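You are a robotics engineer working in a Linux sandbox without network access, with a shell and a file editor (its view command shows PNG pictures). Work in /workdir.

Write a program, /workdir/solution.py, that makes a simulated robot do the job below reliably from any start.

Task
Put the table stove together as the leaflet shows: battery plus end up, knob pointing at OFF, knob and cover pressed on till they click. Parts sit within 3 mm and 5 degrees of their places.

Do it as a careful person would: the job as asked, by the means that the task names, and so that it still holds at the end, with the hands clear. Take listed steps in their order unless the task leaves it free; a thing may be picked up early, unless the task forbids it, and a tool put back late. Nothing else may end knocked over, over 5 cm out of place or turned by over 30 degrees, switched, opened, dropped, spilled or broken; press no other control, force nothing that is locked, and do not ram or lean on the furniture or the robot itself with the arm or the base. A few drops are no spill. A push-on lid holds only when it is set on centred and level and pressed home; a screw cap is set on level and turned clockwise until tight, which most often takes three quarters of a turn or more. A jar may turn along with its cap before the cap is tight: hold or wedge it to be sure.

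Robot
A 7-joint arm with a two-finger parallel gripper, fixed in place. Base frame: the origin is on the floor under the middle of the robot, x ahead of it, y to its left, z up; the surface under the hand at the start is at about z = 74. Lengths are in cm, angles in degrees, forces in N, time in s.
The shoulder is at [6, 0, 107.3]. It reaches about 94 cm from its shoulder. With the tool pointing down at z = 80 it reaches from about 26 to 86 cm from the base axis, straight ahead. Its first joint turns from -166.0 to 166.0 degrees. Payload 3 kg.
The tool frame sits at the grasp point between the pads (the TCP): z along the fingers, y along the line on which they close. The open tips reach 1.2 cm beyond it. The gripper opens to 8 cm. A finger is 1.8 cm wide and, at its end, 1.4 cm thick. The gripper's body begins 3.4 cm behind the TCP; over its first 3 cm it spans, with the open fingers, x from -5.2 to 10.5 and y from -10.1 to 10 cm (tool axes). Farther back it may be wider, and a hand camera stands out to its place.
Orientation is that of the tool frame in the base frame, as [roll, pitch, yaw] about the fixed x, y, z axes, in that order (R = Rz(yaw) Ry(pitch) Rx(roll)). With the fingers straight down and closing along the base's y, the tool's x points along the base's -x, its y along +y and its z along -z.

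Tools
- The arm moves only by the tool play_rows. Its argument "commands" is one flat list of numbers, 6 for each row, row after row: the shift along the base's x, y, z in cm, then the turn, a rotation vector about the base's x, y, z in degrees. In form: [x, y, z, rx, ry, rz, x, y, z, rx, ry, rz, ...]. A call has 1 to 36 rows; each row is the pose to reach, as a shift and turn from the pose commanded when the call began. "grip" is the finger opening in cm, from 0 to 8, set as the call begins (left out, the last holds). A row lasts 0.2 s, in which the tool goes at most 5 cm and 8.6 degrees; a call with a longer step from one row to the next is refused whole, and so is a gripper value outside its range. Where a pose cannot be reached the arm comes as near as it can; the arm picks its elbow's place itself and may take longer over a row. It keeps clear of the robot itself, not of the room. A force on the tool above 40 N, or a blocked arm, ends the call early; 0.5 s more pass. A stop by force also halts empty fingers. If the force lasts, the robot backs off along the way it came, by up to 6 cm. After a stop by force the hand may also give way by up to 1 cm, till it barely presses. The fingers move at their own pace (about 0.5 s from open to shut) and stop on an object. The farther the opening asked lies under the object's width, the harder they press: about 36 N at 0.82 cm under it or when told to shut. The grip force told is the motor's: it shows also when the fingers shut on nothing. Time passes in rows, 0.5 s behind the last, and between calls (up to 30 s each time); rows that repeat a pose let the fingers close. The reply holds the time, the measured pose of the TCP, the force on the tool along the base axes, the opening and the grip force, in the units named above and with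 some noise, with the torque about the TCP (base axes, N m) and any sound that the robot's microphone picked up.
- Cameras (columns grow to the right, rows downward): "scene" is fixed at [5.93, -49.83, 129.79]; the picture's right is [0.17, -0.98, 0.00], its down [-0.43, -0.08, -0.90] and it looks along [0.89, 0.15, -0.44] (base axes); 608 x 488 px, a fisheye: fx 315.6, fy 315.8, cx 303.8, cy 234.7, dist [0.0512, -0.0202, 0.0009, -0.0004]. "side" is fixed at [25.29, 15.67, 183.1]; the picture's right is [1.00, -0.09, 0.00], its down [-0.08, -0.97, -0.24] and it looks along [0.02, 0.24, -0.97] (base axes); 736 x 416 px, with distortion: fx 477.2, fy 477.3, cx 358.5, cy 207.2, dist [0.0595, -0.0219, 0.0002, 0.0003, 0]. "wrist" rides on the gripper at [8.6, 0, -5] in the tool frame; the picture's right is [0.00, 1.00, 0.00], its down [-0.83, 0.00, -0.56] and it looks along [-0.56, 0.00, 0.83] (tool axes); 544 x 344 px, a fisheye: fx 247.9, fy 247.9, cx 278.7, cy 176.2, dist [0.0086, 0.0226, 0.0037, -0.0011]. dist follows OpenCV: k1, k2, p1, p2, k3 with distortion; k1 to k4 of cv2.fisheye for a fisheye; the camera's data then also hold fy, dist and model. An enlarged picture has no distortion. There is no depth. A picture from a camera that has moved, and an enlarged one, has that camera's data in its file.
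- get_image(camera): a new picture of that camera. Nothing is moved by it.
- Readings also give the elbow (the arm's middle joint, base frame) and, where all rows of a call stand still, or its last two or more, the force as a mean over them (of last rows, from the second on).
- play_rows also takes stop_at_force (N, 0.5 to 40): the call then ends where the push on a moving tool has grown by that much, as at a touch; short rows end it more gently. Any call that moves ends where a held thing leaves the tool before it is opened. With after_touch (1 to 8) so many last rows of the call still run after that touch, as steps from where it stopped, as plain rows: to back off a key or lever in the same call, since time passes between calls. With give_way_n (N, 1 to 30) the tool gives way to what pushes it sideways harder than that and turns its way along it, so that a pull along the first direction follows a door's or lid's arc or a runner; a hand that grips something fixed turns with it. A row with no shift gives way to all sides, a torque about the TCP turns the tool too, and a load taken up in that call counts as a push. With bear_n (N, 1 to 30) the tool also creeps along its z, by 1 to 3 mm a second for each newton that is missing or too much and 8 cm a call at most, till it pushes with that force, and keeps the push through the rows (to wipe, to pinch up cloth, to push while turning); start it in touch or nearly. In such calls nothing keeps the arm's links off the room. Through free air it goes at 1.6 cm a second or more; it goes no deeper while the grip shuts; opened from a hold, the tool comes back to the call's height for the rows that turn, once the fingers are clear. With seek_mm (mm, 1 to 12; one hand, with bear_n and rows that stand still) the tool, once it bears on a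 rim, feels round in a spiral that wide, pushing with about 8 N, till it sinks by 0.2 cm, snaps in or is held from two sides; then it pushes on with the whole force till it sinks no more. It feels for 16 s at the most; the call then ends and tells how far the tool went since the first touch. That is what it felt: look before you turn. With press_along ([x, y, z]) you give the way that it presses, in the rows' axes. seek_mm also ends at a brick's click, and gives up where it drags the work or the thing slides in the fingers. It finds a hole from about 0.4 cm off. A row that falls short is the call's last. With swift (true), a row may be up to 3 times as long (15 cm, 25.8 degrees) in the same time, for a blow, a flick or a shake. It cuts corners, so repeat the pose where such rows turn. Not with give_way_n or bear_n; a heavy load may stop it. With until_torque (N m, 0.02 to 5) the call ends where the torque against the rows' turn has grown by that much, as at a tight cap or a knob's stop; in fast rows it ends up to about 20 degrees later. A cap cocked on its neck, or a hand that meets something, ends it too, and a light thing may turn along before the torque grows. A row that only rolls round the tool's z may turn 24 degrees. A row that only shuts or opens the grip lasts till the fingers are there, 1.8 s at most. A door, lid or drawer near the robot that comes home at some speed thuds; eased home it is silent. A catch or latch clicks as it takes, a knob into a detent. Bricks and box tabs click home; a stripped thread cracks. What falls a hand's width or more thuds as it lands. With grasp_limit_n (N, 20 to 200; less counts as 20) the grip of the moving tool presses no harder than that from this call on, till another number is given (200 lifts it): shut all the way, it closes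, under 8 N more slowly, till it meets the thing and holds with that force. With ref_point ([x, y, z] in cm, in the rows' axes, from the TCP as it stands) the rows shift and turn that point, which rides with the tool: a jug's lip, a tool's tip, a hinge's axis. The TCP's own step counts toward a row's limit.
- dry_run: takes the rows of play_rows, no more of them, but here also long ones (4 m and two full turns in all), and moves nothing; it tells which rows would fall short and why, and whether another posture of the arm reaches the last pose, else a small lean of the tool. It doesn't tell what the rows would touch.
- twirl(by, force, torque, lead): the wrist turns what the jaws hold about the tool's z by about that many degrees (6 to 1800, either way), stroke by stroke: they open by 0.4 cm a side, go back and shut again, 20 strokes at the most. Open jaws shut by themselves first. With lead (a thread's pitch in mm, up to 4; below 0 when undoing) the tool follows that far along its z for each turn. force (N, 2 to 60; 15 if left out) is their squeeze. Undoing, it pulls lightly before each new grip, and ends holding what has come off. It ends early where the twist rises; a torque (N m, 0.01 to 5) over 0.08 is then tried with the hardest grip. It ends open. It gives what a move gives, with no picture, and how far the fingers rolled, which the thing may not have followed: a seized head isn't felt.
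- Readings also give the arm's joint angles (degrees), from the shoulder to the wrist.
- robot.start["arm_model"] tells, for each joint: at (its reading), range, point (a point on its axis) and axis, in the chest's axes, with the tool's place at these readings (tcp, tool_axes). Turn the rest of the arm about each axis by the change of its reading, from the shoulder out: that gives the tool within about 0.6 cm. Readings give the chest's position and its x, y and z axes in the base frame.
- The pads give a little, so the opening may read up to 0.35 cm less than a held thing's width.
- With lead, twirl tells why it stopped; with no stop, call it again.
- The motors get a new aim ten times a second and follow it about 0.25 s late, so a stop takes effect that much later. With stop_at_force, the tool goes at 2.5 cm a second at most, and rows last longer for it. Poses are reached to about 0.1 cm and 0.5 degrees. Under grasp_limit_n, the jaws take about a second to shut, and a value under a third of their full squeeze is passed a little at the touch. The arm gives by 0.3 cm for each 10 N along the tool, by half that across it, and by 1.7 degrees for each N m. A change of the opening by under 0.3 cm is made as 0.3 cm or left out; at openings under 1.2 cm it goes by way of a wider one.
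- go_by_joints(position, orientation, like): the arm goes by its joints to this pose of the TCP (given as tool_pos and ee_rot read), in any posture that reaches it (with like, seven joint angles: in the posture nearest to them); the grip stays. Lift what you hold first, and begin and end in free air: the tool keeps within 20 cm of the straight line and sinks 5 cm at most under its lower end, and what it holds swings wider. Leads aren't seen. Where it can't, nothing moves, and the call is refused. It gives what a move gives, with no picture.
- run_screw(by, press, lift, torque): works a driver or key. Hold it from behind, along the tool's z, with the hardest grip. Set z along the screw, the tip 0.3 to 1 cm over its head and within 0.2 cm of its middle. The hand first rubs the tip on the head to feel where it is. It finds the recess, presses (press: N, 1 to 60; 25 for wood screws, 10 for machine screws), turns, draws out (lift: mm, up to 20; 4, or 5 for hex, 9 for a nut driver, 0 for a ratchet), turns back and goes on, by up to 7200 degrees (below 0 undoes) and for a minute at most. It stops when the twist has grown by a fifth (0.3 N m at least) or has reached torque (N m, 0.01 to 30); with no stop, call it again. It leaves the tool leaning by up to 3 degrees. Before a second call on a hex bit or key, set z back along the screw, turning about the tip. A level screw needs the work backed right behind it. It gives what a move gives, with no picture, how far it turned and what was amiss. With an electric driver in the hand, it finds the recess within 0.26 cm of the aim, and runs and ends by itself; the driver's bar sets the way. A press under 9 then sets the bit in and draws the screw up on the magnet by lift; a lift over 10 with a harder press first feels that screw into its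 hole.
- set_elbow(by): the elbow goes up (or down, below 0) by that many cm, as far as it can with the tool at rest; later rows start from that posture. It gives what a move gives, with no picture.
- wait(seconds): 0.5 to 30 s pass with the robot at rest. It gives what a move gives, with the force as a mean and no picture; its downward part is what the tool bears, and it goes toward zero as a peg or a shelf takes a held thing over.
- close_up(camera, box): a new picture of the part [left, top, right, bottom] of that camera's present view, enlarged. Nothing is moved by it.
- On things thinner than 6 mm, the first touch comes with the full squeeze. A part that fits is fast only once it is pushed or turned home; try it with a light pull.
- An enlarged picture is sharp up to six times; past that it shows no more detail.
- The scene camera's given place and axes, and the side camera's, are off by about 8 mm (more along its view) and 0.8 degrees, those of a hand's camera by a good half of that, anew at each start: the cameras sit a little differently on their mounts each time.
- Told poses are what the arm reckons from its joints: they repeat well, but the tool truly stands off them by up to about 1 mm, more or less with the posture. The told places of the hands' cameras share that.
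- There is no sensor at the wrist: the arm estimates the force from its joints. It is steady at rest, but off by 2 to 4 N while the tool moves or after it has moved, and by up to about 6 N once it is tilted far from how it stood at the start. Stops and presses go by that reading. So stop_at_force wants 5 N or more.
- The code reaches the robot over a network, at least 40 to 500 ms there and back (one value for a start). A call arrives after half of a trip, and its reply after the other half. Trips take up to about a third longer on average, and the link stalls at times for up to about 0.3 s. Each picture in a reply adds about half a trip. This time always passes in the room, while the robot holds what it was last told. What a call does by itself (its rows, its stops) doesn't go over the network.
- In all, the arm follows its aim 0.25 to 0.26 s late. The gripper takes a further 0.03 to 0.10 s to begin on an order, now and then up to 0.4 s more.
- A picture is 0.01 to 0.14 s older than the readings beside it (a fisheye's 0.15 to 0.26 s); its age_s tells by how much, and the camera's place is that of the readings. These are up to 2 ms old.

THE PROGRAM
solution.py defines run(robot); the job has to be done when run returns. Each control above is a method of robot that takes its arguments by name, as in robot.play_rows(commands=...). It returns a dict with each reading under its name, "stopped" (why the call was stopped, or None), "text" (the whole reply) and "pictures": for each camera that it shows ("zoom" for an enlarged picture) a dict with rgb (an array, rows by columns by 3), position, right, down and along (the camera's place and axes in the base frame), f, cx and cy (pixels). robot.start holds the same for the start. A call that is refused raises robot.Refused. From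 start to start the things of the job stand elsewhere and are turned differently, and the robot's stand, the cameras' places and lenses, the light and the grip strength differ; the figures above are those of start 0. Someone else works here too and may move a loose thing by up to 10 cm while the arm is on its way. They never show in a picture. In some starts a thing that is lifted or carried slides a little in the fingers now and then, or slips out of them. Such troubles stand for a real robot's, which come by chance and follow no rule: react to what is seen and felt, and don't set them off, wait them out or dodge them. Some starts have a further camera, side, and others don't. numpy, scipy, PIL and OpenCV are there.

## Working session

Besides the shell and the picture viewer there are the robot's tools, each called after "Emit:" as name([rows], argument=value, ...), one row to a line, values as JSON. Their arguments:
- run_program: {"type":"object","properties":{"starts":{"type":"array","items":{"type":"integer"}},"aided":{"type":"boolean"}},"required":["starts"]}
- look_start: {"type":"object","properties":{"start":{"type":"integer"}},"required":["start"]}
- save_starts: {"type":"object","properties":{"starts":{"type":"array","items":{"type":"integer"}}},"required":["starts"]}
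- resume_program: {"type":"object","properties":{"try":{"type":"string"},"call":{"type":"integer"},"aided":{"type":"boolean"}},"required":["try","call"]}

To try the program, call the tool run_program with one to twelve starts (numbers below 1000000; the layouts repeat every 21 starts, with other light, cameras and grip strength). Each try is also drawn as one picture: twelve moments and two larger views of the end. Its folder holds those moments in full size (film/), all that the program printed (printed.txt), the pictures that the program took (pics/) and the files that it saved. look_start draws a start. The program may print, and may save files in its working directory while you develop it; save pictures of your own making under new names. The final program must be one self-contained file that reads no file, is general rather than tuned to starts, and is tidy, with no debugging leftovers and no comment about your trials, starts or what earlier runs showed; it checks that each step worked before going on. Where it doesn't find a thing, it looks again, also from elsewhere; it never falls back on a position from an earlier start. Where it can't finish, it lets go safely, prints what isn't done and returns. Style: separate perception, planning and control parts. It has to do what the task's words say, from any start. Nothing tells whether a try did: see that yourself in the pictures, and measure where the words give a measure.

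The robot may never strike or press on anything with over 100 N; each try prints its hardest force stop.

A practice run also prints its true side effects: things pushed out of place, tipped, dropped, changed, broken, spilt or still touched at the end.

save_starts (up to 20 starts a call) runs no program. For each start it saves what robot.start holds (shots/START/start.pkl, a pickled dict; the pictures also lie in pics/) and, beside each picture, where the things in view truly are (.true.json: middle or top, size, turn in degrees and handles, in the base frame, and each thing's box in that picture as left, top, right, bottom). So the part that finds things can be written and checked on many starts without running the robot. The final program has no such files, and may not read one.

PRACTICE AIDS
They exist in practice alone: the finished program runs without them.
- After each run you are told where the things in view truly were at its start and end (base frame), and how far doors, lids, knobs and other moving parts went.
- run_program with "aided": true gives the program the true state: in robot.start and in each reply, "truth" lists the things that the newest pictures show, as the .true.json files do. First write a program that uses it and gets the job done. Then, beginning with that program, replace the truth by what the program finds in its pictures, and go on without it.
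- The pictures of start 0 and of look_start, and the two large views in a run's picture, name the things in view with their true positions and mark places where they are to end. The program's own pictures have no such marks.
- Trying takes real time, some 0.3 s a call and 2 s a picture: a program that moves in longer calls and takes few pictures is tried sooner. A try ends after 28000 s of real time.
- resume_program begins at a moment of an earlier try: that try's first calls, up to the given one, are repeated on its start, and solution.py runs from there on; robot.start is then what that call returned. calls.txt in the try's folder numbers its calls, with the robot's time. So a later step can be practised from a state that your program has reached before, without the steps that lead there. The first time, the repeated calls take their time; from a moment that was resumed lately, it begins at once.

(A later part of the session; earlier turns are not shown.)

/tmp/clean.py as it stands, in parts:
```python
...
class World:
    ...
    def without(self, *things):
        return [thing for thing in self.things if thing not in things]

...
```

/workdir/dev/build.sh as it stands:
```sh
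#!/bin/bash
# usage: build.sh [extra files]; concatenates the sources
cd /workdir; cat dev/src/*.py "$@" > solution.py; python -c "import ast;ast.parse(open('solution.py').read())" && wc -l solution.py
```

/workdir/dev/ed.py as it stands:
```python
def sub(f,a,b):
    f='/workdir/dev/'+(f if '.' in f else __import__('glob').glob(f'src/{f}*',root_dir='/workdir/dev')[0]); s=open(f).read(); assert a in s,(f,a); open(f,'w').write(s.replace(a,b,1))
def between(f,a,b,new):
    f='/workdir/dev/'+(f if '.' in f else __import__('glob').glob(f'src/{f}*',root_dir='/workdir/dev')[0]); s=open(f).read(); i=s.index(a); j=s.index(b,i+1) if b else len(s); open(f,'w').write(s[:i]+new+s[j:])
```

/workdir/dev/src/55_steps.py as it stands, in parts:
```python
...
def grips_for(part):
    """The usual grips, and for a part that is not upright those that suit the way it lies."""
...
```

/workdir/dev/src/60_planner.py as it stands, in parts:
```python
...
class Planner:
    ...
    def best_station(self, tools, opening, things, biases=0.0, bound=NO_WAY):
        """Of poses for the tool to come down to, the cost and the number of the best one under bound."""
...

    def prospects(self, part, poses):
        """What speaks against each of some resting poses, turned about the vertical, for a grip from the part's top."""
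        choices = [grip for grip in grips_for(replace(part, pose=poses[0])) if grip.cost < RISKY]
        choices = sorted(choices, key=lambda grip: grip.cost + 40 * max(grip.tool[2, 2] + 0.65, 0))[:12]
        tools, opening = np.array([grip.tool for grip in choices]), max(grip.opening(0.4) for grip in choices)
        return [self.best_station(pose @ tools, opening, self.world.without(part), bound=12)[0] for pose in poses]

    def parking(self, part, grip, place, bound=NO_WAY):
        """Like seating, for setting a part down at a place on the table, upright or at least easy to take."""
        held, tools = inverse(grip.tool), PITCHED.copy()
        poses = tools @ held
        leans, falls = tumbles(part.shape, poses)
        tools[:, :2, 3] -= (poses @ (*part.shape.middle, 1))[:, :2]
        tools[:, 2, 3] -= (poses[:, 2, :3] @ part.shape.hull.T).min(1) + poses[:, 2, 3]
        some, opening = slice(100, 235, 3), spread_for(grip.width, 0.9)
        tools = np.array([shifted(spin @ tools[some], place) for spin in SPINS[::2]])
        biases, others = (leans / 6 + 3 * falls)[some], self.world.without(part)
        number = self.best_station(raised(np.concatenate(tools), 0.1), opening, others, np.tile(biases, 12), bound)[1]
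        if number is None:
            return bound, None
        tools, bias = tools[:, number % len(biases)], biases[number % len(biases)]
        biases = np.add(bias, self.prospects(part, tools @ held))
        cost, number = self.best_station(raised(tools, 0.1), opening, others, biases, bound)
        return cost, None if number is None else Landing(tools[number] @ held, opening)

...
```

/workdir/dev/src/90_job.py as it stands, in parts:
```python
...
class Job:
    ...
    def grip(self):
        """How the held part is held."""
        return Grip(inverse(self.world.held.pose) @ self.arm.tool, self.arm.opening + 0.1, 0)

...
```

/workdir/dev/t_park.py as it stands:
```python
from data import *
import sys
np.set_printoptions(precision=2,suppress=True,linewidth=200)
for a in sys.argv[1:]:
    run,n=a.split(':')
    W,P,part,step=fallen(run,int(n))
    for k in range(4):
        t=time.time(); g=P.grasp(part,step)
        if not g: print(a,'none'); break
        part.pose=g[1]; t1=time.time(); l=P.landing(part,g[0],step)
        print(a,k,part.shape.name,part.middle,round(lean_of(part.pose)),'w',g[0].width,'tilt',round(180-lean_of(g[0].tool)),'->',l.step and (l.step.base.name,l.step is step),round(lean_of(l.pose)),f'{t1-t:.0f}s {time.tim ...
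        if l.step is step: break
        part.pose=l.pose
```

```bash
cd /workdir && cat dev/src/00*.py dev/src/80*.py
```

```text
"""Puts the table stove together as its leaflet shows.

Lengths are in cm, angles in degrees and forces in N. The parts of the program are: geometry
and the shapes of the things, perception (the hand camera alone), planning, control, and the job.
"""

from contextlib import suppress
from dataclasses import dataclass, field, replace
from functools import cached_property, lru_cache
from itertools import product

import cv2
import numpy as np
from numpy.linalg import inv as inverse, norm
from scipy.optimize import least_squares
from scipy.spatial import ConvexHull, KDTree
from scipy.spatial.transform import Rotation


# ======================================================================================
# Looking round: perception that needs the arm to move
# ======================================================================================

UPRIGHT = np.eye(4)
LOOSE_PARTS = (PAN, RING, BATTERY, CAP, COVER, KNOB, HEAD, PROBE, IGNITER)

# The likeness under which a thing is surely gone, from which it is where it was expected, from
# which it counts as found anew, and from which it needs no second look.
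GONE, THERE, FOUND, SURE = 0.16, 0.28, 0.4, 0.56

# How far a thing may be off, along and about the axes of the tool or of its place.
FIRM_IN_HAND = (0.012, 0.012, 0.012, 0.3, 0.3, 0.3)
IN_HAND = (0.8, 0.04, 0.8, 7, 14, 7)
ROLLED_IN_HAND = (0.8, 0.04, 0.8, 7, 14, 25)
SWUNG_IN_HAND = (2.0, 0.04, 2.0, 3, 80, 4)
ON_SEAT = (0.06, 0.06, 0.8, 4, 4, 8)
ASKEW_ON_SEAT = (0.06, 0.06, 1.8, 15, 15, 20)
NUDGED = (1.5, 1.5, 0.15, 0.15, 0.15, 4)


class Scout:
    """Finds the things and keeps the world up to date."""

    def __init__(self, arm, camera, planner, world):
        self.arm, self.camera, self.planner, self.world = arm, camera, planner, world
        self.kinematics = planner.kinematics
        self.measured, self.guessed, self.leads = set(), set(), {}

    def mind_posture(self):
        """Brings an elbow that has swung aside back up, and unwinds an arm that has wound itself up."""
        arm = self.arm
        if arm.swivel > 35:
            arm.raise_elbow()
        if arm.swivel > 70:
            arm.rise_to(TABLE + 30)
            goal = self.planner.hub(arm.tool, TABLE + 34)
            arm.change_posture(goal, self.kinematics.solve([goal])[0][0])

    def travel(self, goal):
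        """Goes to a pose, or to above it where tall things are near; a held part goes slowly."""
        self.mind_posture()
        way = self.planner.route(self.arm.aim, goal, self.arm.opening)
        try:
            self.arm.go(way, **({"stop_at_force": 10} if self.world.held else {}))
        except Setback:
            self.planner.wary |= bool(self.world.held)
            raise

    def stand_at(self, azimuth, radius):
        """Goes high over everything to a place from which the camera looks outward."""
        goal = tool_pose(self.kinematics.place(azimuth, radius, TABLE + 38), azimuth)
        middle = (self.arm.aim + goal)[:3, 3] / 2
        bow = heading_vector(self.kinematics.azimuth(middle)) * max(radius - self.kinematics.radius(middle), 0)
        self.arm.go(self.planner.crossing(self.arm.aim, goal, TABLE + 31, bow))

    def find_stove(self, radius):
        ahead = self.kinematics.azimuth(self.arm.tool[:3, 3])
        for swing in (0, -25, 25, -50, 50, -70, 70):
            self.stand_at(ahead + swing, radius)
            view, = self.camera.take(self.camera.whole)
            places = self.kinematics.place(ahead + swing, 55, TABLE + PLATE) + lattice(*[span(42, 0.3)] * 2, [0])
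            for _, base in hunt([view], BURNER_BASE, [UPRIGHT], places, 0.3, self.world)[:2]:
                turns, everywhere = spun(STOVE, UPRIGHT, 0.6), np.ones_like(view.rgb[..., 0])
                for _, pose in sweep(view, STOVE, turns, base.pose[None, :3, 3], 0.5, view.directions, everywhere):
                    stove = Thing(STOVE, pose)
                    if fit([view], stove, [], (1, 1, 0.5, 0.5, 0.5, 2)) > 0.5:
                        return stove
        raise Setback("the stove is nowhere to be seen")

    def panorama(self, radius):
        """Wide and sharp views of the whole table, and the stove; the camera's place is measured on the way."""
        camera, wide, sharp = self.camera, [], []
        stove = self.find_stove(radius)
        in_camera, tool = inverse(self.arm.tool @ camera.mount) @ stove.pose, self.arm.tool
        for azimuth in self.kinematics.azimuth(stove.middle) + np.linspace(-52, 48, 6):
            self.stand_at(azimuth, radius)
            whole, *halves = camera.take(camera.whole, camera.box(0, -19, 21.5), camera.box(0, 12, 18.5))
            wide, sharp = wide + [whole], sharp + halves
        pad_view = overlaid(wide)
        for _ in range(2):
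            mount = mount_from_pads(pad_view)
            for view in [pad_view, *wide, *sharp]:
                view.set_mount(mount)
        pose = tool @ mount @ in_camera
        stove.pose = frame((*pose[:2, 3], TABLE + PLATE), Z * bearing(pose[:3, 0]))
        for reaches in ((14, 8), (4, 2)):
            camera.mount = calibrate(pad_view, wide + sharp, stove, reaches)
        return wide, sharp, stove

    def survey(self):
        """Finds the table and all things on it; those that don't show clearly are noted as doubtful."""
        world = self.world
        for radius in (36.0, 41.0, 32.0):
            wide, sharp, stove = self.panorama(radius)
            if fit(wide + sharp, stove, []) > 0.55:
                break
        else:
            raise Setback("the pictures of the stove do not agree")
        world.table = table = find_table(wide, self.kinematics.shoulder)
        world.things.append(stove)
        stand = self.enter(wide, STAND, spun(STAND, UPRIGHT, 0.6), table.places(0.6, 6), 0.6)
        world.things += [Thing(FIN, stand.pose @ holder) for holder in HOLDERS]
        facing = spun(LEAFLET, UPRIGHT, 1.2, bearing(table.pose[:3, 0]) - 90, 40)
        self.enter(wide, LEAFLET, facing, table.places(1.0, 8), 1.0)
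        for shape in LOOSE_PARTS:
            rests = [UPRIGHT] if is_round(shape) else spun(shape, UPRIGHT, 0.6)
            self.enter(sharp + wide if shape is PAN else sharp, shape, rests, world.vacant(table.places(0.2)), 0.2)

    def enter(self, views, shape, rests, places, step):
        """Adds the best match for a shape to the world, and keeps the places of close rivals as leads."""
        found = hunt(views, shape, rests, places, step, self.world)
        worth, thing = found[0] if found else (0.0, Thing(shape, self.world.table.pose))
        self.world.things.append(thing)
        self.leads[thing] = [other.pose[:3, 3] for promise, other in found[1:4] if promise > 0.6 * worth]
        if worth < FOUND:
            self.world.doubt(thing)
        return thing

    def expect(self, thing, likeness, least=THERE):
        if likeness < least:
            self.world.doubt(thing)
            raise Setback(f"the {thing.shape.name} is not where it was")

    def miss_if_gone(self, thing, likeness):
        if thing not in self.measured:
            self.expect(thing, likeness, GONE)

    def look_at(self, part):
        """Measures a resting part from where the hand is; it counts as tipped only if the picture clearly says so."""
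        views = self.camera.take(self.camera.box_round(part.skin(1.0), 1.2))
        spin = 0.01 if is_round(part.shape) and abs(part.pose[2, 2]) > 0.99 else 12
        screens, likeness = self.world.certain(part).things, 0.0
        for rise, tilt in ((0.3, 0.8), (0.5, 12), (0.3, 7)):
            trial = replace(part)
            better = track(views, trial, screens, (1.2, 1.2, rise, tilt, tilt, spin), frame(part.middle))
            if better > max(likeness + 0.1, THERE if tilt < 1 else FOUND):
                likeness, part.pose = better, trial.pose
        self.expect(part, likeness)

    def look_in_hand(self):
        """Measures the held part, which counts as unmoved unless the picture clearly says otherwise.

        Tells whether it could be made out.
        """
        part, tool = self.world.held, self.arm.tool
        screens, clearly = self.world.certain(part).things, 0.04 if part.shape is FIN else 0.12
        usual = ROLLED_IN_HAND if part.shape is KNOB else IN_HAND
        for margin, play, least in ((1.2, usual, FOUND), (3.0, SWUNG_IN_HAND, THERE)):
            views = self.camera.take(self.camera.box_round(part.skin(1.0), margin))
            unmoved, moved = replace(part), replace(part)
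            likeness, pose = fit(views, unmoved, screens, FIRM_IN_HAND, (9, 4, 2), tool), unmoved.pose
            if (better := track(views, moved, screens, play, tool)) > likeness + clearly:
                likeness, pose = better, moved.pose
            if likeness > least:
                part.pose = pose
                return True
        return False

    def fit_base(self, base, views, centre):
        """Fits the stove or the stand so that it is most exact at centre; returns its likeness."""
        trial = replace(base)
        likeness = track(views, trial, self.world.certain().without(base), NUDGED, frame(centre))
        if likeness >= THERE:
            self.world.move(base, trial.pose)
        return likeness

    def look_at_seat(self, step):
        base, camera = self.world.get(step.base), self.camera
        centre = apply(base.pose, (*step.seat[:2, 3], 1))
        self.expect(base, self.fit_base(base, camera.take(camera.whole, camera.box_round(centre, 5.5)), centre))

    def look_on_seat(self, part):
        """Measures a part that was just put on the stove; tells whether it shows there."""
        stove, camera = self.world.get(STOVE), self.camera
        views = camera.take(camera.box_round(part.skin(1.0), 2.0), camera.whole)
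        self.expect(stove, self.fit_base(stove, views, part.pose[:3, 3]))
        return track(views[:1], part, self.world.certain(part).things, ON_SEAT) > THERE

    def neighbours(self, views, part):
        """Yields the things round a part that should show well in the views."""
        for thing in self.world.certain(part).things:
            if norm((thing.middle - part.middle)[:2]) < thing.shape.reach + 14:
                shares = [sighting.share for sighting in sightings_of(views, thing, self.world.without(thing))]
                if max(shares, default=0) > (0.7 if thing.shape in TIPS else 0.25):
                    yield thing

    def look_before_touching(self, part):
        """Makes sure that a part and the things round it are where they were; then none counts as measured."""
        views, world = self.camera.take(self.camera.whole), self.world
        for thing in self.neighbours(views, part):
            if thing not in world.riders(world.get(STOVE)):
                self.miss_if_gone(thing, fit(views, replace(thing), world.without(thing)))
        if part is not world.held:
            self.look_at(part)
        self.measured.clear()

    def check_knocks(self, views, part):
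        """Measures anew what a falling part may have shifted or tipped."""
        for thing in self.neighbours(views, part):
            if thing.shape in (STOVE, STAND):
                self.miss_if_gone(thing, self.fit_base(thing, views, thing.middle))
            elif thing.shape is FIN:
                trial = replace(thing)
                likeness = track(views, trial, self.world.certain(part, thing).things, ASKEW_ON_SEAT)
                thing.pose = trial.pose if likeness > FOUND else thing.pose
                self.miss_if_gone(thing, likeness)

    def views_of(self, points, distance, margin, earlier=()):
        """Views of some points from two sides, other than those of the earlier views."""
        views = []
        if not self.world.held and self.arm.opening < 7.5:
            self.travel(self.arm.aim)
            self.arm.set_fingers(8)
        for _ in range(2):
            self.travel(self.planner.view_point(thinned(points, 60), distance, self.camera.mount, [*earlier, *views]))
            views += self.camera.take(self.camera.box_round(points, margin))
        return views

    def close_views(self, part, earlier=()):
        """Views of a part from two sides, to which the base that carries it is fitted too."""
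        views = self.views_of(part.skin(1.0), 14 + 1.5 * part.shape.reach, 2.0, earlier)
        for base in self.world.certain().things:
            if base.shape in (STOVE, STAND) and lies_over(base, part.middle):
                self.miss_if_gone(base, self.fit_base(base, views, part.middle))
        return views

    def look_over(self, parts):
        """Measures several parts on the stove in the same views; returns those that show."""
        skin = np.vstack([part.skin(1.0) for part in parts])
        try:
            views = self.views_of(skin, 26, 1.0)
        except Setback:
            return []
        self.fit_base(self.world.get(STOVE), views, skin.mean(0))
        return [part for part in parts if track(views, part, self.world.without(part), ON_SEAT) > FOUND]

    def areas_round(self, thing, step):
        """Yields twice the places round where a thing was, then round its leads, then all over the table."""
        table, last = self.world.table, thing.pose[:3, 3]
        places, spots = table.places(step), sorted(table.places(20, 16), key=lambda spot: norm(spot - last))
        for spot in [last, last, *self.leads.pop(thing, []), *spots]:
            near = places[norm((places - spot)[:, :2], axis=1) < 14.5]
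            if len(near) and self.kinematics.radius(spot) < 98:
                yield near

    def find_base(self, base):
        """Finds the stove, the stand or the leaflet after it has been pushed along the table."""
        others, rest, views = self.world.certain(base), frame(turn=Z * bearing(base.pose[:3, 0])), []
        for places in self.areas_round(base, 0.5):
            places[:, 2] = TABLE + PLATE * (base.shape is STOVE)
            views = self.views_of(apply(shifted(rest, places.mean(0)), base.shape.skin(2.0)), 42, 10, views)
            found = hunt(views, base.shape, spun(base.shape, rest, 0.5, 0, 45), places, 0.5, others)
            for _, thing in found[:3]:
                change = thing.pose @ inverse(base.pose)
                riders = [Thing(part.shape, change @ part.pose) for part in self.world.riders(base)]
                if fit(views, thing, others.things + riders) > FOUND:
                    return thing.pose
        return None

    def on_seats(self, views, part, reach):
        """Yields (likeness, thing) for a part that sits, well or badly, on each free seat within reach of it."""
        others = self.world.certain(part).things
        play = (*ASKEW_ON_SEAT[:5], 1) if is_round(part.shape) else ASKEW_ON_SEAT
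        for step in self.planner.free_seats(part, reach):
            thing = Thing(step.shape, self.planner.seat(step))
            track(views, thing, others, play)
            yield fit(views, thing, others, (0.15, 0.15, 0.2, 3, 3, 3), (4, 2)), thing

    def find_on_seat(self, part):
        """Finds a part that sits on a seat close to where it was."""
        for step in self.planner.free_seats(part, 2.5)[:1]:
            views = self.close_views(Thing(step.shape, self.planner.seat(step)))
            for likeness, thing in best_first(self.on_seats(views, part, 2.5)):
                if likeness > (FOUND if lean_of(thing.pose) < 9 else SURE):
                    return thing.pose
        return None

    def examine(self, part, thing, guesses):
        """Looks closely at what may be the part, if need be from four sides. Returns (credit, thing)."""
        views, worth = [], FOUND
        while len(views) < 4 and GONE < worth < SURE:
            views += self.close_views(thing, views)
            near = thing.middle + lattice(*[span(2, 0.25)] * 2, [0])
            worth, thing = find_part(views, part.shape, near, [thing.pose, *guesses], self.world.certain(part))[0]
        return worth, thing

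    def find_loose(self, part):
        """Finds a part wherever and however it lies; a weak match is taken for it only once."""
        views, best = [], (FOUND if part in self.guessed else THERE, None)
        for places in self.areas_round(part, 0.25):
            views = self.views_of(self.world.certain().supported(places), 30, part.shape.reach / 2, views)
            self.check_knocks(views, part)
            guesses = [thing.pose for _, thing in self.on_seats(views, part, 10)]
            found, examined = find_part(views, part.shape, places, guesses, self.world.certain(part)), []
            for promise, thing in found[:6]:
                if promise > 0.7 * best[0] and all(norm(thing.middle - spot) > 2 for spot in examined):
                    examined.append(thing.middle)
                    guesses = [other.pose for _, other in found if norm(other.middle - thing.middle) < 2][1:4]
                    worth, thing = self.examine(part, thing, guesses)
                    best = (worth, thing.pose) if worth > best[0] else best
                if best[0] >= SURE:
                    break
            if best[0] > FOUND:
                return best[1]
        self.guessed.add(part)
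        return best[1]

    def find_again(self, thing):
        self.world.doubt(thing)
        pose = self.find_on_seat(thing) if thing.shape in TIPS else self.find_base(thing)
        if pose is None and thing.shape in TIPS:
            pose = self.find_loose(thing)
        if pose is None:
            raise Impasse(f"the {thing.shape.name} is nowhere to be seen")
        self.world.move(thing, pose)
        self.world.doubtful.remove(thing)
        self.measured.add(thing)

    def clear_doubts(self):
        """Finds the doubtful things: the large ones first, and of equal ones the last that was missed."""
        while self.world.doubtful:
            self.find_again(max(reversed(self.world.doubtful), key=lambda thing: thing.shape.reach))
```

```bash
cd /workdir/dev && python - <<'E'
from ed import *
between('60','    def prospects(','    def parking(','''    def prospects(self, part, poses):
        """What speaks against each of some resting poses, turned about the vertical, for a grip from the part's top."""
        steep = [grip for grip in grips_for(replace(part, pose=poses[0])) if grip.tool[2, 2] < -0.55]
        tools, costs = np.array([grip.tool for grip in steep]), np.array([grip.cost for grip in steep])
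        opening, others = np.median([grip.opening(0.4) for grip in steep]), self.world.without(part)
        return [self.best_station(pose @ tools, opening, others, costs, 20)[0] for pose in poses]

''')
E
cd /workdir && dev/build.sh dev/x_debug.py dev/x_opt.py && cd dev && cat data.py | head -60 && time python t_park.py 048_start85:471 048_start85:518
```

```text
2570 solution.py
from util import *
import os,time
for f in sorted(glob.glob('/workdir/dev/src/*.py')): exec(compile(open(f).read(),f,'exec'))
Sighting.agrees = lambda s, pose, slack=1.2: ((abs(s.targets - s.places(pose)[:, None]) < slack) & (s.trust > 0.1)).any(1)
M0=frame((8.6,0,-5)); M0[:3,:3]=Rotation.from_matrix([[0,-.8268,-.5625],[1,0,0],[0,-.5625,.8268]]).as_matrix()
RUNS=['010_start0']+[f'011_start{s}' for s in range(22,32)]+[f'012_start{s}' for s in range(32,42)]
def toolof(e):
    T=np.eye(4); T[:3,:3]=Rotation.from_euler('xyz',e['ee_rot'],degrees=True).as_matrix(); T[:3,3]=e['tool_pos']; return T
def viewof(e,M=M0): return View(pic(e),toolof(e),e['gripper_width'],M)
class Data:
    def __init__(s,i):
        s.run=RUNS[i]; s.L=[e for e in load(s.run) if 'pic' in e]; s.T=pickle.load(open(f'/workdir/runs/{s.run}/truth.pkl','rb')); s.t={t['name']:t for t in s.T}
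        s.start=pickle.load(open(f'/workdir/runs/{s.run}/start.pkl','rb'))
        f=f'/workdir/tmp/mount{i}.npy'; s.M=np.load(f) if os.path.exists(f) else M0
    def views(s,*tags,M=None): return [viewof(e,s.M if M is None else M) for e in s.L if e['tag'] in tags]
    def pose(s,name):
        t=s.t[name]; p=frame((*t['centre'][:2],t['foot_top_z'][0]),Z*t['yaw'])
        if name=='table stove': p=p@frame((-3.5,-1.3,5))
        if name=='parts stand': p=p@frame(turn=-90*Z)
        if name=='stove knob': p=p@frame(turn=90*Z)
        return p
def overlay(s,pose,scale=1,gamma=.65,im=None):
    if im is None:
        im=(255*(s.view.bytes[...,::-1]/255)**gamma).astype(np.uint8); im=cv2.resize(im,None,fx=scale,fy=scale,interpolation=cv2.INTER_CUBIC)
    if not len(s.points): return im
    s.match(pose,3); ok=s.agrees(pose)
    for u,o in zip(s.outline(pose)[0],ok): cv2.circle(im,tuple(np.round(((u+.5)*scale-.5)*8).astype(int).tolist()),6,(0,255,0) if o else (0,0,255),-1,cv2.LINE_AA,3)
    return im
KINDS={'igniter':IGNITER,'flame probe':PROBE,'burner head':HEAD,'drip pan':PAN,'flame ring':RING,'centre cap':CAP,'battery':BATTERY,'battery cover':COVER,'stove knob':KNOB,'parts stand':STAND,'table stove':STOVE,'leaflet':LEAFLET}
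SHAPES={s.name:s for s in list(KINDS.values())+[FIN]}
def looks(run):
    L=[]
    with open(sorted(glob.glob(f'/workdir/runs/{run}*/looks.pkl'),key=len)[0],'rb') as f:
        while True:
            try: L.append(pickle.load(f))
            except EOFError: break
    return L
def lviews(l,M=None): return [View(dict(rgb=cv2.imdecode(v['png'],1),f=v['f'],cx=v['cx'],cy=v['cy']),v['tool'],v['opening'],v['mount'] if M is None else M) for v in l['views']]
def lscreens(l): return [Thing(SHAPES[n],p) for n,p in l['screens']]
def state(run,n):
    with open(sorted(glob.glob(f'/workdir/runs/{run}*/states.pkl'),key=len)[0],'rb') as f:
        while (s:=pickle.load(f))['n']<n: pass
    W=World(Table(*s['table']),[Thing(SHAPES[a],p) for a,p in s['things']]); W.doubtful=[W.things[i] for i in s['doubtful']]; W.held=s['held'] and W.things[s['held']]
    return W,Planner(Kinematics(pickle.load(open('/workdir/runs/010_start0/start.pkl','rb'))),W),s
def fallen(run,n):
    l=[l for l in looks(run) if l['fn']=='find_part' and l['n']<=n][-1]; W,P,s=state(run,l['n']-1)
    if not W.doubtful: W,P,s=state(run,l['n']-7)
    part=next(t for t in W.doubtful if t.shape.name==l['name']); part.pose=l['found'][0][1]; W.doubtful=[]
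    return W,P,part,next(st for i,st in enumerate(STEPS) if i not in s['fitted'])
def survey_views(run):
    import json
    d=f'/workdir/runs/{run}/pics'; F=sorted(glob.glob(d+'/*_zoom.json'))[:19]; L=looks(run); l=L[0]
    def P(f): return dict(json.load(open(f)),rgb=cv2.imread(f[:-4]+'png')[...,::-1])
    M=l['views'][0]['mount']; V=[]
    for f in F[1:]:
        p=P(f); V.append(View(p,told_mount(p,np.eye(4))@inverse(M),7.99,M))
    return V[::3],[v for i,v in enumerate(V) if i%3],L[1]
048_start85:471 0 support fin [64.59 38.61 75.24] 90 w 2.4 tilt 80 -> None 91 34s 0s
048_start85:471 1 support fin [24.08 75.03 74.31] 91 w 2.4 tilt 66 -> ('parts stand', False) 0 7s 0s
048_start85:471 2 support fin [80.79 32.45 78.57] 0 w 6.6 tilt 20 -> ('stove', True) 0 1s 0s
048_start85:518 0 support fin [24.07 75.08 74.24] 90 w 2.4 tilt 90 -> None 89 25s 0s
048_start85:518 1 support fin [24.08 75.03 74.31] 89 w 2.4 tilt 64 -> ('parts stand', False) 0 7s 0s
048_start85:518 2 support fin [80.78 32.41 78.55] 0 w 6.6 tilt 20 -> ('stove', True) 0 0s 0s
real	1m15.892s
user	1m14.990s
sys	0m0.179s
```

```bash
cd /workdir && awk 'length>120{print FILENAME": "FNR}' dev/src/*.py; cat dev/x_opt.py; dev/build.sh dev/x_debug.py dev/x_opt.py; cat dev/sm.sh; cat dev/x_debug.py
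```

```text
2570 solution.py
#!/usr/bin/env python
import sys,glob,re,ast
for d in sorted(glob.glob(f'/workdir/runs/{sys.argv[1]}*/trace.txt')):
    o='== '+d.split('/')[-2]+':'; n=0; last=None; hot=False
    for l in open(d):
        s=None
        if l.startswith(' >'): n=l.split()[1]; s=f'{n} JOINTS' if "'like'" in l else None
        elif l.startswith('  DROP'): s='\n DROP'; hot=True
        elif l.startswith('Trying'):
            t=l[14:76].strip('.\n'); hot=True
            for a,b in (('the |support |centre |burner |flame ',''),('did not get through','stuck'),('is not where it was','gone'),('slipped out of fingers','SLIP'),('did not find its seat','no seat'),('there is ',''),('has shifted in fingers','shifted'),(r'stopped in row \d+: ','')): t=re.sub(a,b,t)
            s='*' if t==last else f'{n} {t}'; last=t
        elif l.startswith('  F'):
            m=re.search(r'F (\d+) .*?\d+s ([-\d.]+) \[([^\]]*)\] (\d+);',l); last=None
            if m:
                s=f'F{m[1]} {m[2]} {m[4]}°'
                if '{' in l:
                    t=ast.literal_eval(l[l.index('{'):]); e=sum((a-float(b))**2 for a,b in zip(t['centre'],m[3].split()))**.5
                    if e>.4 or abs(t['tilt']-int(m[4]))>7: s+=f' !({e:.1f},{t["tilt"]}°)'
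            else: s='F-'
        elif l.startswith('  G'):
            m=re.search(r'(\w+) cost ([\d.]+) w ([\d.]+).*pitch (-?\d+)',l)
            if hot: s=f'G{n} {m[1]} w{m[3]} p{m[4]}'
        elif 'look_on_seat' in l: hot=False
        elif l.startswith(('VERD','Not fin')): s='\n '+l.strip()[:150]
        if s: o+=' '+s+';'
    print(o if len(o)<1500 else o[:1100]+" ... "+o[-350:])


# ---- development only ----
import sys as _sys, time as _time, os as _os, pickle as _pickle
np.set_printoptions(precision=2, suppress=True, linewidth=200)
_log = open('trace.txt', 'w', buffering=1); _N = [0, 0]; _print = print
def print(*a): _print(*a, file=_log); (str(a[0]).startswith((' ', 'Trying')) or _print(*a))
Sighting.agrees = lambda s, pose, slack=1.2: ((abs(s.targets - s.places(pose)[:, None]) < slack) & (s.trust > 0.1)).any(1)
class _Rob:
    def __init__(s, r): s.r = r; s.start = dict(r.start, pictures=r.get_image(camera='wrist')['pictures']) if _RESUME else r.start; s.Refused = r.Refused; s.truth = []
    def __getattr__(s, n):
        def f(**k):
            _save()
            if _N[0] == 1350: _N[0] += 1; raise Impasse('call cap')
            r = getattr(s.r, n)(**k); _N[0] += 1
            if r.get('truth'): s.truth = r['truth']
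            if n in ('play_rows', 'set_elbow', 'go_by_joints') or (n == 'wait' and any('sound' in x or 'heard' in x for x in r)):
                o = {a: b for a, b in k.items() if a != 'commands'}
                ex = {a: b for a, b in r.items() if a not in ('t', 'tool_pos', 'ee_rot', 'force', 'wrist_torque', 'gripper_width', 'grip_force', 'joint angles', 'elbow', 'chest position', 'chest axes', 'text', 'pictures', 'truth') and b and 'mean' not in a and 'joints allow' not in a and 'stopped in' not in a and 'so far' not in a}
                if 'stopped' in ex: ex['stopped'] = ex['stopped'].replace('the force on the tool changed by as much as was asked', 'FORCE').replace("the commanded pose now lies on the row's line, as far along as the tool got", 'LINE').replace('stopped in ', '')
                print(f" > {_N[0]} t={r['t']:.0f} n={len(k.get('commands', [])) // 6}", o or '', np.array(r['tool_pos']), 'F', np.round(r['force'], 1), 'w', r['gripper_width'], r['grip_force'], ex or '', *(('J', np.round(r['joint angles']).astype(int)) if abs(r['joint angles'][2]) > 25 else ()))
            return r
        return f
def _overlay(views, thing, screens):
    _os.makedirs('ov', exist_ok=True)
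    for k, s in enumerate(sightings_of(views, thing, screens)):
        im = (255 * (s.view.bytes[..., ::-1] / 255) ** .7).astype(np.uint8).copy(); s.match(thing.pose, 3)
        for u, o in zip(s.outline(thing.pose)[0], s.agrees(thing.pose)): cv2.circle(im, tuple(np.round(u * 8).astype(int).tolist()), 8, (0, 255, 0) if o else (0, 0, 255), -1, cv2.LINE_AA, 3)
        cv2.imwrite(f'ov/{_N[0]:03d}_{k}.jpg', im)
def _truth(thing):
    tr = [t for t in _R[0].truth if t['name'].endswith(thing.shape.name)]
    mid = apply(thing.pose, (3.5, 1.3, -1.5)) if thing.shape is STOVE else thing.middle
    return mid, (min(tr, key=lambda t: norm(mid - t['centre'])) if tr else None)
def _pack(views): return [dict(png=cv2.imencode('.png', v.bytes)[1], f=v.focal, cx=v.centre[0] + .5, cy=v.centre[1] + .5, tool=v.tool, opening=v.opening, mount=inverse(v.tool) @ v.pose) for v in views[:4]]
_find_part = find_part
def find_part(views, shape, places, guesses, world):
    t = _time.process_time(); F = _find_part(views, shape, places, guesses, world)
    print(f'  F {_N[0]} {shape.name} {_time.process_time() - t:.0f}s', *[f'{w:.2f} {t.middle.round(1)} {lean_of(t.pose):.0f};' for w, t in F[:4]], F and _truth(F[0][1])[1])
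    if F: _overlay(views, F[0][1], world.things)
    with open('looks.pkl', 'ab') as f: _pickle.dump(dict(n=_N[0], fn='find_part', name=shape.name, places=places, guesses=guesses, truth=_R[0].truth, table=(world.table.pose, world.table.half), found=[(w, t.pose) for w, t in F], screens=[(s.shape.name, s.pose) for s in world.things], views=_pack(views)), f)
    return F
def _spy(fn, only=None):
    def g(views, thing, screens, *a, **k):
        if _N[1] or _sys._getframe(1).f_code.co_name in ('hunt', 'settle'): return fn(views, thing, screens, *a, **k)
        _N[1] = 1; p = thing.pose; r = fn(views, thing, screens, *a, **k); _N[1] = 0; T = views[0].tool; who = _sys._getframe(1).f_code.co_name
        if who == 'look_before_touching' and r > .3 or who == 'on_seats' and fn.__name__ == 'track': return r
        mid, tr = _truth(thing)
        print(f"  L {_N[0]} {who} {thing.shape.name} {r:.2f}", (thing.pose - p)[:3, 3] @ T[:3, :3], (turn_between(p, thing.pose) @ T[:3, :3]).round(1), *(('err', mid - tr['centre'], 'yaw', tr['yaw'], 'tilt', tr['tilt'], round(lean_of(thing.pose), 1)) if tr else ()))
        _overlay(views[:2], thing, screens)
        with open('looks.pkl', 'ab') as f: _pickle.dump(dict(n=_N[0], fn=fn.__name__, name=thing.shape.name, before=p, after=thing.pose, args=a, r=r, truth=tr, screens=[(s.shape.name, s.pose) for s in screens],
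            who=who, views=_pack(views)), f)
        return r
    return g
track = _spy(track); fit = _spy(fit); _R = []; _run = run
def _timed(cls, name):
    fn = getattr(cls, name)
    def g(*a, **k):
        t = _time.process_time(); r = fn(*a, **k); t = _time.process_time() - t
        if name == 'grasp' and r:
            T = r[1] @ r[0].tool; print(f"  G {a[1].shape.name} cost {r[0].cost:.1f} w {r[0].width} open {r[2]:.1f} roll {a[0].kinematics.roll(T):.0f} pitch {np.degrees(np.arcsin(-T[2,0])):.0f} ({t:.1f}s)")
        elif t > 3: print(f'  T {name} {t:.1f}s')
        return r
    setattr(cls, name, g)
_timed(Planner, 'grasp'); _timed(Planner, 'way'); _timed(Scout, 'survey')
_J = []; _RESUME = None; _DROPS = {}
def _save():
    if not _J or not _J[0].world.table or len(_J[0].world.things) < 16: return
    j = _J[0]; w = j.world; ix = w.things.index
    with open('states.pkl', 'ab') as f: _pickle.dump(dict(n=_N[0], mount=j.scout.camera.mount, cam=(j.scout.camera.focal, j.scout.camera.centre, j.scout.camera.size), table=(w.table.pose, w.table.half), things=[(t.shape.name, t.pose) for t in w.things], doubtful=[ix(t) for t in w.doubtful], held=w.held and ix(w.held),
        fitted={STEPS.index(s): ix(p) for s, p in j.fitted.items()}, pressed=[ix(p) for p in j.pressed], measured=[ix(p) for p in j.scout.measured], aim=j.arm.aim, opening=j.arm.opening), f)
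_travel = Scout.travel; _dropped = set(); _rng = []
def travel(s, goal):
    part, arm = s.world.held, s.arm
    if part and part.shape in _DROPS and part not in _dropped:
        _dropped.add(part); _rng or _rng.append(np.random.default_rng(int(abs(s.camera.mount[0, 3]) * 1e6))); rng = _rng[0]
        if rng.random() < _DROPS[part.shape]:
            way = s.planner.route(arm.aim, goal, arm.opening); at = way[rng.integers(len(way))]
            at = raised(at @ frame(turn=(rng.uniform(-15, 15), rng.uniform(-25, 45), 0)), rng.uniform(0, 3)); s.planner.wary = False
            with suppress(Setback): _travel(s, at)
            print('  DROP', part.shape.name); s.world.held = None; arm.set_fingers(8); s.world.held = part; arm.set_fingers(0)
    _travel(s, goal)
Scout.travel = travel
_assemble = Job.assemble
def assemble(j):
    _J.append(j)
    if _RESUME:
        with open(f'/workdir/runs/{_RESUME[0]}/states.pkl', 'rb') as f:
            while (s := _pickle.load(f))['n'] != _RESUME[1]: pass
        names = {x.name: x for x in [STOVE, STAND, LEAFLET, *TIPS]}; w = j.world; _N[0] = s['n']
        w.table = Table(*s['table']); T = w.things = [Thing(names[n], p) for n, p in s['things']]; w.doubtful = [T[i] for i in s['doubtful']]; w.held = s['held'] and T[s['held']]
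        j.fitted = {STEPS[a]: T[b] for a, b in s['fitted'].items()}; j.pressed = {T[i] for i in s['pressed']}; j.scout.measured = {T[i] for i in s['measured']}; j.arm.aim = s['aim']; j.scout.camera.mount = s['mount']
        j.scout.survey = lambda: None; c = j.complete; j.complete = lambda step, part: step in j.fitted or c(step, part)
        for step in STEPS:
            if step not in j.fitted and (not c(step, next(t for t in w.without(*j.fitted.values()) if t.shape is step.shape)) or step is STEPS[-1]): j.review()
            if len(j.fitted) >= len(s['fitted']) + _RESUME[2]: break
    else: _assemble(j)
Job.assemble = assemble
def _verdict():
    j = _J[0]; r = _R[0]
    if not r.truth: return
    st = j.world.get(STOVE); j.scout.mind_posture(); j.scout.stand_at(j.planner.kinematics.azimuth(st.middle), 40); j.scout.camera.take(j.scout.camera.whole)
    t = next(t for t in r.truth if t['name'] == 'table stove'); bad = []; worst = 0
    P = shifted(st.pose, (t['centre'] - apply(st.pose, (3.5, 1.3, -1.5))))
    for step in STEPS:
        mid, tr = _truth(Thing(step.shape, P @ step.seat))
        if not tr: bad.append(step.shape.name + '?'); continue
        d = norm(mid - tr['centre']); a = max(tr['tilt'], 0 if is_round(step.shape) else abs((bearing((P @ step.seat)[:3, 0]) - tr['yaw'] + 45) % 90 - 45))
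        if d > .24 or a > 2.5: bad.append(f'{step.shape.name} {d:.2f} {a:.0f}')
    print('VERDICT', bad or 'ok')
def run(robot):
    _R.append(_Rob(robot))
    if _RESUME: _R[0].start = {**_pickle.load(open('/workdir/runs/010_start0/start.pkl', 'rb')), **_R[0].start}
    t = _time.time(); _run(_R[0]); _verdict(); print(f'real {_time.time() - t:.0f}s cpu {_time.process_time():.0f}s')
```

Emit:
run_program(starts=[85,87,88,89,90,91], aided=true)

```text
start 85: the program ran to its end; ended at 1146 s after 619 calls; force stops 0; side effects: none; picture: runs/049_start85/film.png
truly, at the start (base frame, cm): table stove middle [48.5, 54.1, 77.5], turned -46.0 degrees; igniter middle [70.2, 49.9, 76.2], turned 173.0 degrees; flame probe middle [73.6, 17.7, 76.4], turned 160.0 degrees; burner head middle [40.2, 37.6, 76.3], turned 137.0 degrees; flame ring middle [16.0, 85.2, 74.7], turned -103.0 degrees; centre cap middle [51.1, 28.5, 75.2], turned 14.0 degrees; drip pan middle [25.4, 73.8, 75.0], turned -126.0 degrees; support fin middle [68.3, 41.5, 78.7], turned 44.0 degrees; support fin middle [71.8, 37.9, 78.7], turned 44.0 degrees; support fin middle [75.2, 34.3, 78.7], turned 44.0 degrees; support fin middle [78.7, 30.7, 78.7], turned 44.0 degrees; battery middle [8.1, 65.5, 77.1], turned -64.0 degrees; battery cover middle [64.7, 13.3, 75.4], turned 84.0 degrees; stove knob middle [54.1, 23.3, 75.4], turned -61.0 degrees
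truly, at the end (base frame, cm): table stove middle [48.5, 54.1, 77.5], turned -46.0 degrees; igniter middle [46.3, 59.2, 81.6], turned 97.0 degrees; flame probe middle [48.7, 56.7, 81.8], turned 128.0 degrees; burner head middle [45.1, 55.7, 81.7], turned 178.0 degrees; flame ring middle [45.1, 55.6, 83.4], turned 76.0 degrees; centre cap middle [45.2, 55.7, 84.0], turned 27.0 degrees; drip pan middle [45.1, 55.7, 80.0], turned -172.0 degrees; support fin middle [52.7, 55.5, 82.7], turned -1.0 degrees; support fin middle [45.2, 63.2, 82.7], turned 89.0 degrees; support fin middle [37.6, 55.8, 82.7], turned 179.0 degrees; support fin middle [45.0, 48.2, 82.7], turned -91.0 degrees; battery middle [59.5, 49.2, 78.3], turned -69.0 degrees; battery cover middle [59.5, 49.2, 80.5], turned 144.0 degrees; stove knob middle [51.2, 41.1, 80.6], turned -46.0 degrees
The stove is put together.
VERDICT ok
real 1251s cpu 150s

start 87: the program ran to its end; ended at 1088 s after 546 calls; force stops 0; side effects: none; picture: runs/049_start87/film.png
truly, at the start (base frame, cm): table stove middle [37.8, 38.4, 77.5], turned -52.0 degrees; igniter middle [62.4, 14.3, 77.2], turned -31.0 degrees; flame probe middle [50.3, 6.2, 76.4], turned -41.0 degrees; burner head middle [15.9, 46.0, 76.3], turned -41.0 degrees; flame ring middle [9.3, 51.2, 74.7], turned 116.0 degrees; centre cap middle [68.7, 32.4, 75.2], turned -122.0 degrees; drip pan middle [17.7, 65.0, 75.0], turned 152.0 degrees; support fin middle [57.2, 28.1, 78.7], turned 45.0 degrees; support fin middle [60.7, 24.6, 78.7], turned 45.0 degrees; support fin middle [64.3, 21.1, 78.7], turned 45.0 degrees; support fin middle [67.8, 17.5, 78.7], turned 45.0 degrees; battery middle [1.6, 69.5, 77.1],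 turned -173.0 degrees; battery cover middle [55.3, 4.2, 75.4], turned 131.0 degrees; stove knob middle [51.5, 13.0, 75.4], turned 119.0 degrees; leaflet middle [57.6, 57.8, 87.3], turned -46.0 degrees
truly, at the end (base frame, cm): table stove middle [37.8, 38.4, 77.5], turned -52.0 degrees; igniter middle [36.2, 43.7, 81.6], turned 7.0 degrees; flame probe middle [38.3, 41.0, 81.8], turned -63.0 degrees; burner head middle [34.6, 40.4, 81.7], turned -130.0 degrees; flame ring middle [34.6, 40.4, 83.4], turned 80.0 degrees; centre cap middle [34.7, 40.4, 84.0], turned 81.0 degrees; drip pan middle [34.7, 40.4, 80.0], turned 84.0 degrees; support fin middle [42.1, 39.4, 82.7], turned -7.0 degrees; support fin middle [35.6, 47.8, 82.7], turned 83.0 degrees; support fin middle [27.2, 41.2, 82.7], turned 173.0 degrees; support fin middle [33.8, 32.9, 82.7], turned -97.0 degrees; battery middle [48.3, 32.4, 78.3], turned 150.0 degrees; battery cover middle [48.3, 32.4, 80.5], turned -176.0 degrees; stove knob middle [39.2, 25.2, 80.6], turned -52.0 degrees
The stove is put together.
VERDICT ok
real 1212s cpu 133s

start 88: the program ran to its end; ended at 1011 s after 557 calls; force stops 0; side effects: none; picture: runs/049_start88/film.png
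truly, at the start (base frame, cm): table stove middle [38.5, 36.9, 77.5], turned -45.0 degrees; igniter middle [47.7, 4.9, 76.2], turned -174.0 degrees; flame probe middle [64.5, 5.7, 76.4], turned 19.0 degrees; burner head middle [15.0, 41.5, 76.3], turned 121.0 degrees; flame ring middle [7.2, 53.0, 74.7], turned 117.0 degrees; centre cap middle [70.9, 10.1, 75.2], turned -60.0 degrees; drip pan middle [20.5, 63.5, 75.0], turned 25.0 degrees; support fin middle [56.0, 27.3, 78.7], turned 45.0 degrees; support fin middle [59.5, 23.7, 78.7], turned 45.0 degrees; support fin middle [63.0, 20.1, 78.7], turned 45.0 degrees; support fin middle [66.5, 16.6, 78.7], turned 45.0 degrees; battery middle [-0.2, 63.5, 77.1], turned 108.0 degrees; battery cover middle [55.1, 2.2, 75.4], turned 162.0 degrees; stove knob middle [48.4, 11.4, 75.4], turned -167.0 degrees; parts stand middle [59.3, 20.0, 75.2], turned -45.0 degrees
truly, at the end (base frame, cm): table stove middle [38.5, 36.9, 77.5], turned -45.0 degrees; igniter middle [36.1, 42.0, 81.6], turned -115.0 degrees; flame probe middle [38.6, 39.6, 81.8], turned -29.0 degrees; burner head middle [35.0, 38.5, 81.7], turned 62.0 degrees; flame ring middle [35.0, 38.5, 83.4], turned 88.0 degrees; centre cap middle [35.1, 38.5, 84.0], turned -93.0 degrees; drip pan middle [35.1, 38.5, 80.0], turned -35.0 degrees; support fin middle [42.6, 38.5, 82.7], turned 0.0 degrees; support fin middle [35.0, 46.0, 82.7], turned 91.0 degrees; support fin middle [27.6, 38.4, 82.7], turned -180.0 degrees; support fin middle [35.0, 31.0, 82.7], turned -90.0 degrees; battery middle [49.6, 32.2, 78.3], turned 79.0 degrees; battery cover middle [49.6, 32.2, 80.5], turned -124.0 degrees; stove knob middle [41.4, 24.0, 80.6], turned -45.0 degrees
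The stove is put together.
VERDICT ok
real 1135s cpu 136s

start 89: the program ran to its end; ended at 961 s after 530 calls; force stops 0; side effects: none; picture: runs/049_start89/film.png
truly, at the start (base frame, cm): table stove middle [46.9, 48.0, 77.5], turned -47.0 degrees; igniter middle [43.2, 29.2, 76.2], turned 3.0 degrees; flame probe middle [85.1, 29.9, 76.4], turned -88.0 degrees; burner head middle [20.1, 52.7, 76.3], turned -59.0 degrees; flame ring middle [8.0, 67.2, 74.7], turned -97.0 degrees; centre cap middle [65.3, 24.0, 76.2], turned -2.0 degrees; drip pan middle [29.1, 71.2, 75.0], turned 18.0 degrees; support fin middle [63.9, 36.5, 78.7], turned 52.0 degrees; support fin middle [67.8, 33.4, 78.7], turned 52.0 degrees; support fin middle [71.7, 30.3, 78.7], turned 52.0 degrees; support fin middle [75.6, 27.2, 78.7], turned 52.0 degrees; battery middle [31.3, 40.1, 77.1], turned -163.0 degrees; battery cover middle [67.2, 8.2, 75.4], turned -31.0 degrees; stove knob middle [51.6, 21.7, 75.4], turned 34.0 degrees
truly, at the end (base frame, cm): table stove middle [46.9, 48.0, 77.5], turned -47.0 degrees; igniter middle [44.8, 53.2, 81.6], turned 31.0 degrees; flame probe middle [47.2, 50.6, 81.8], turned 1.0 degrees; burner head middle [43.6, 49.6, 81.7], turned -120.0 degrees; flame ring middle [43.5, 49.6, 83.4], turned -128.0 degrees; centre cap middle [43.6, 49.7, 84.1], turned 12.0 degrees; drip pan middle [43.6, 49.7, 80.0], turned -29.0 degrees; support fin middle [51.1, 49.5, 82.7], turned -2.0 degrees; support fin middle [43.8, 57.2, 82.7], turned 88.0 degrees; support fin middle [36.1, 49.9, 82.7], turned 179.0 degrees; support fin middle [43.4, 42.1, 82.7], turned -92.0 degrees; battery middle [57.9, 42.9, 78.3], turned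 -120.0 degrees; battery cover middle [57.9, 42.9, 80.5], turned 28.0 degrees; stove knob middle [49.4, 35.0, 80.6], turned -47.0 degrees
The stove is put together.
VERDICT ok
real 1079s cpu 134s

start 90: the program ran to its end; ended at 975 s after 548 calls; force stops 0; side effects: none; picture: runs/049_start90/film.png
truly, at the start (base frame, cm): table stove middle [41.6, 42.7, 77.5], turned -47.0 degrees; igniter middle [42.3, 19.3, 76.2], turned -123.0 degrees; flame probe middle [70.1, 9.9, 76.4], turned 58.0 degrees; burner head middle [22.9, 56.3, 76.3], turned 2.0 degrees; flame ring middle [12.0, 63.0, 74.7], turned -118.0 degrees; centre cap middle [65.0, 41.4, 75.2], turned -50.0 degrees; drip pan middle [29.7, 71.1, 75.0], turned -38.0 degrees; support fin middle [61.7, 31.3, 78.7], turned 45.0 degrees; support fin middle [65.2, 27.7, 78.7], turned 45.0 degrees; support fin middle [68.7, 24.2, 78.7], turned 45.0 degrees; support fin middle [72.3, 20.6, 78.7], turned 45.0 degrees; battery middle [10.0, 75.4, 77.1], turned 107.0 degrees; battery cover middle [58.6, 3.7, 75.4], turned 136.0 degrees; stove knob middle [51.3, 13.9, 75.4], turned 145.0 degrees
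truly, at the end (base frame, cm): table stove middle [41.6, 42.7, 77.5], turned -47.0 degrees; igniter middle [39.4, 47.9, 81.6], turned -111.0 degrees; flame probe middle [41.8, 45.4, 81.8], turned 10.0 degrees; burner head middle [38.2, 44.5, 81.7], turned -78.0 degrees; flame ring middle [38.2, 44.4, 83.4], turned -152.0 degrees; centre cap middle [38.3, 44.5, 84.1], turned -24.0 degrees; drip pan middle [38.2, 44.4, 80.0], turned -100.0 degrees; support fin middle [45.7, 44.0, 82.7], turned -2.0 degrees; support fin middle [38.5, 51.9, 82.7], turned 88.0 degrees; support fin middle [30.7, 44.7, 82.7], turned 177.0 degrees; support fin middle [37.9, 36.9, 82.7], turned -93.0 degrees; battery middle [52.4, 37.6, 78.3], turned 90.0 degrees; battery cover middle [52.4, 37.5, 80.5], turned -168.0 degrees; stove knob middle [43.9, 29.6, 80.6], turned -48.0 degrees
The stove is put together.
VERDICT ok
real 1073s cpu 128s

start 91: the program ran to its end; ended at 1486 s after 740 calls; force stops 0; side effects: none; picture: runs/049_start91/film.png
truly, at the start (base frame, cm): table stove middle [47.8, -0.6, 77.5], turned -3.0 degrees; igniter middle [37.9, -41.6, 76.2], turned -152.0 degrees; flame probe middle [39.7, -32.1, 76.4], turned -164.0 degrees; burner head middle [40.3, 44.1, 76.3], turned 111.0 degrees; flame ring middle [49.9, 42.2, 74.7], turned -53.0 degrees; centre cap middle [55.7, -41.2, 75.2], turned -48.0 degrees; drip pan middle [56.6, 27.3, 75.0], turned -101.0 degrees; support fin middle [56.3, -18.2, 78.7], turned 1.0 degrees; support fin middle [56.4, -23.1, 78.7], turned 1.0 degrees; support fin middle [56.5, -28.1, 78.7], turned 1.0 degrees; support fin middle [56.6, -33.1, 78.7], turned 1.0 degrees; battery middle [34.8, 16.5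, 77.1], turned -30.0 degrees; battery cover middle [31.4, -27.3, 75.4], turned 138.0 degrees; stove knob middle [41.3, -18.8, 75.4], turned 87.0 degrees; parts stand middle [53.8, -25.7, 75.2], turned -89.0 degrees
truly, at the end (base frame, cm): table stove middle [47.8, -0.6, 77.5], turned -3.0 degrees; igniter middle [42.6, 1.7, 81.6], turned -125.0 degrees; flame probe middle [46.2, 1.5, 81.8], turned -107.0 degrees; burner head middle [44.2, -1.7, 81.7], turned -44.0 degrees; flame ring middle [44.1, -1.7, 83.4], turned -119.0 degrees; centre cap middle [44.2, -1.7, 84.0], turned 65.0 degrees; drip pan middle [44.3, -1.7, 80.0], turned -62.0 degrees; support fin middle [49.8, 3.3, 82.7], turned 42.0 degrees; support fin middle [39.2, 3.9, 82.7], turned 132.0 degrees; support fin middle [38.6, -6.7, 82.7], turned -138.0 degrees; support fin middle [49.2, -7.3, 82.7], turned -48.0 degrees; battery middle [59.2, 3.3, 78.3], turned -17.0 degrees; battery cover middle [59.2, 3.3, 80.5], turned -150.0 degrees; stove knob middle [58.6, -8.3, 80.6], turned -4.0 degrees
The stove is put together.
VERDICT ok
real 1488s cpu 187s
```

```bash
cd /workdir/dev && ./sm.sh 049
```

```text
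== 049_start85: 117 arm stuck (held thing ; G145 pan w0.3 p10; 431 battery SLIP; F440 0.84 0°; F449 0.76 0°; G447 battery w3.3 p0; 464 battery SLIP; F473 0.77 0°; F481 0.83 0°; G479 battery w3.3 p0; G536 cover w5.0 p-0; 
 VERDICT ok;
== 049_start87: 
 VERDICT ok;
== 049_start88: 
 VERDICT ok;
== 049_start89: 
 VERDICT ok;
== 049_start90: 
 VERDICT ok;
== 049_start91: F57 0.39 0°; F66 0.46 0°; F75 0.49 0°; 239 arm stuck (held thing; F248 0.88 0°; F254 0.74 0°; G252 ring w5.8 p-20; 269 ring SLIP; F278 0.88 0°; F285 0.73 0°; G283 ring w5.8 p-20; G326 cap w2.4 p-20; 385 JOINTS; 397 cap SLIP; G405 cap w2.4 p-30; G454 fin w6.6 p-10; G492 fin w6.6 p-30; G532 fin w6.6 p-40; G574 fin w6.6 p-10; G612 battery w3.3 p-30; 
 VERDICT ok;
```

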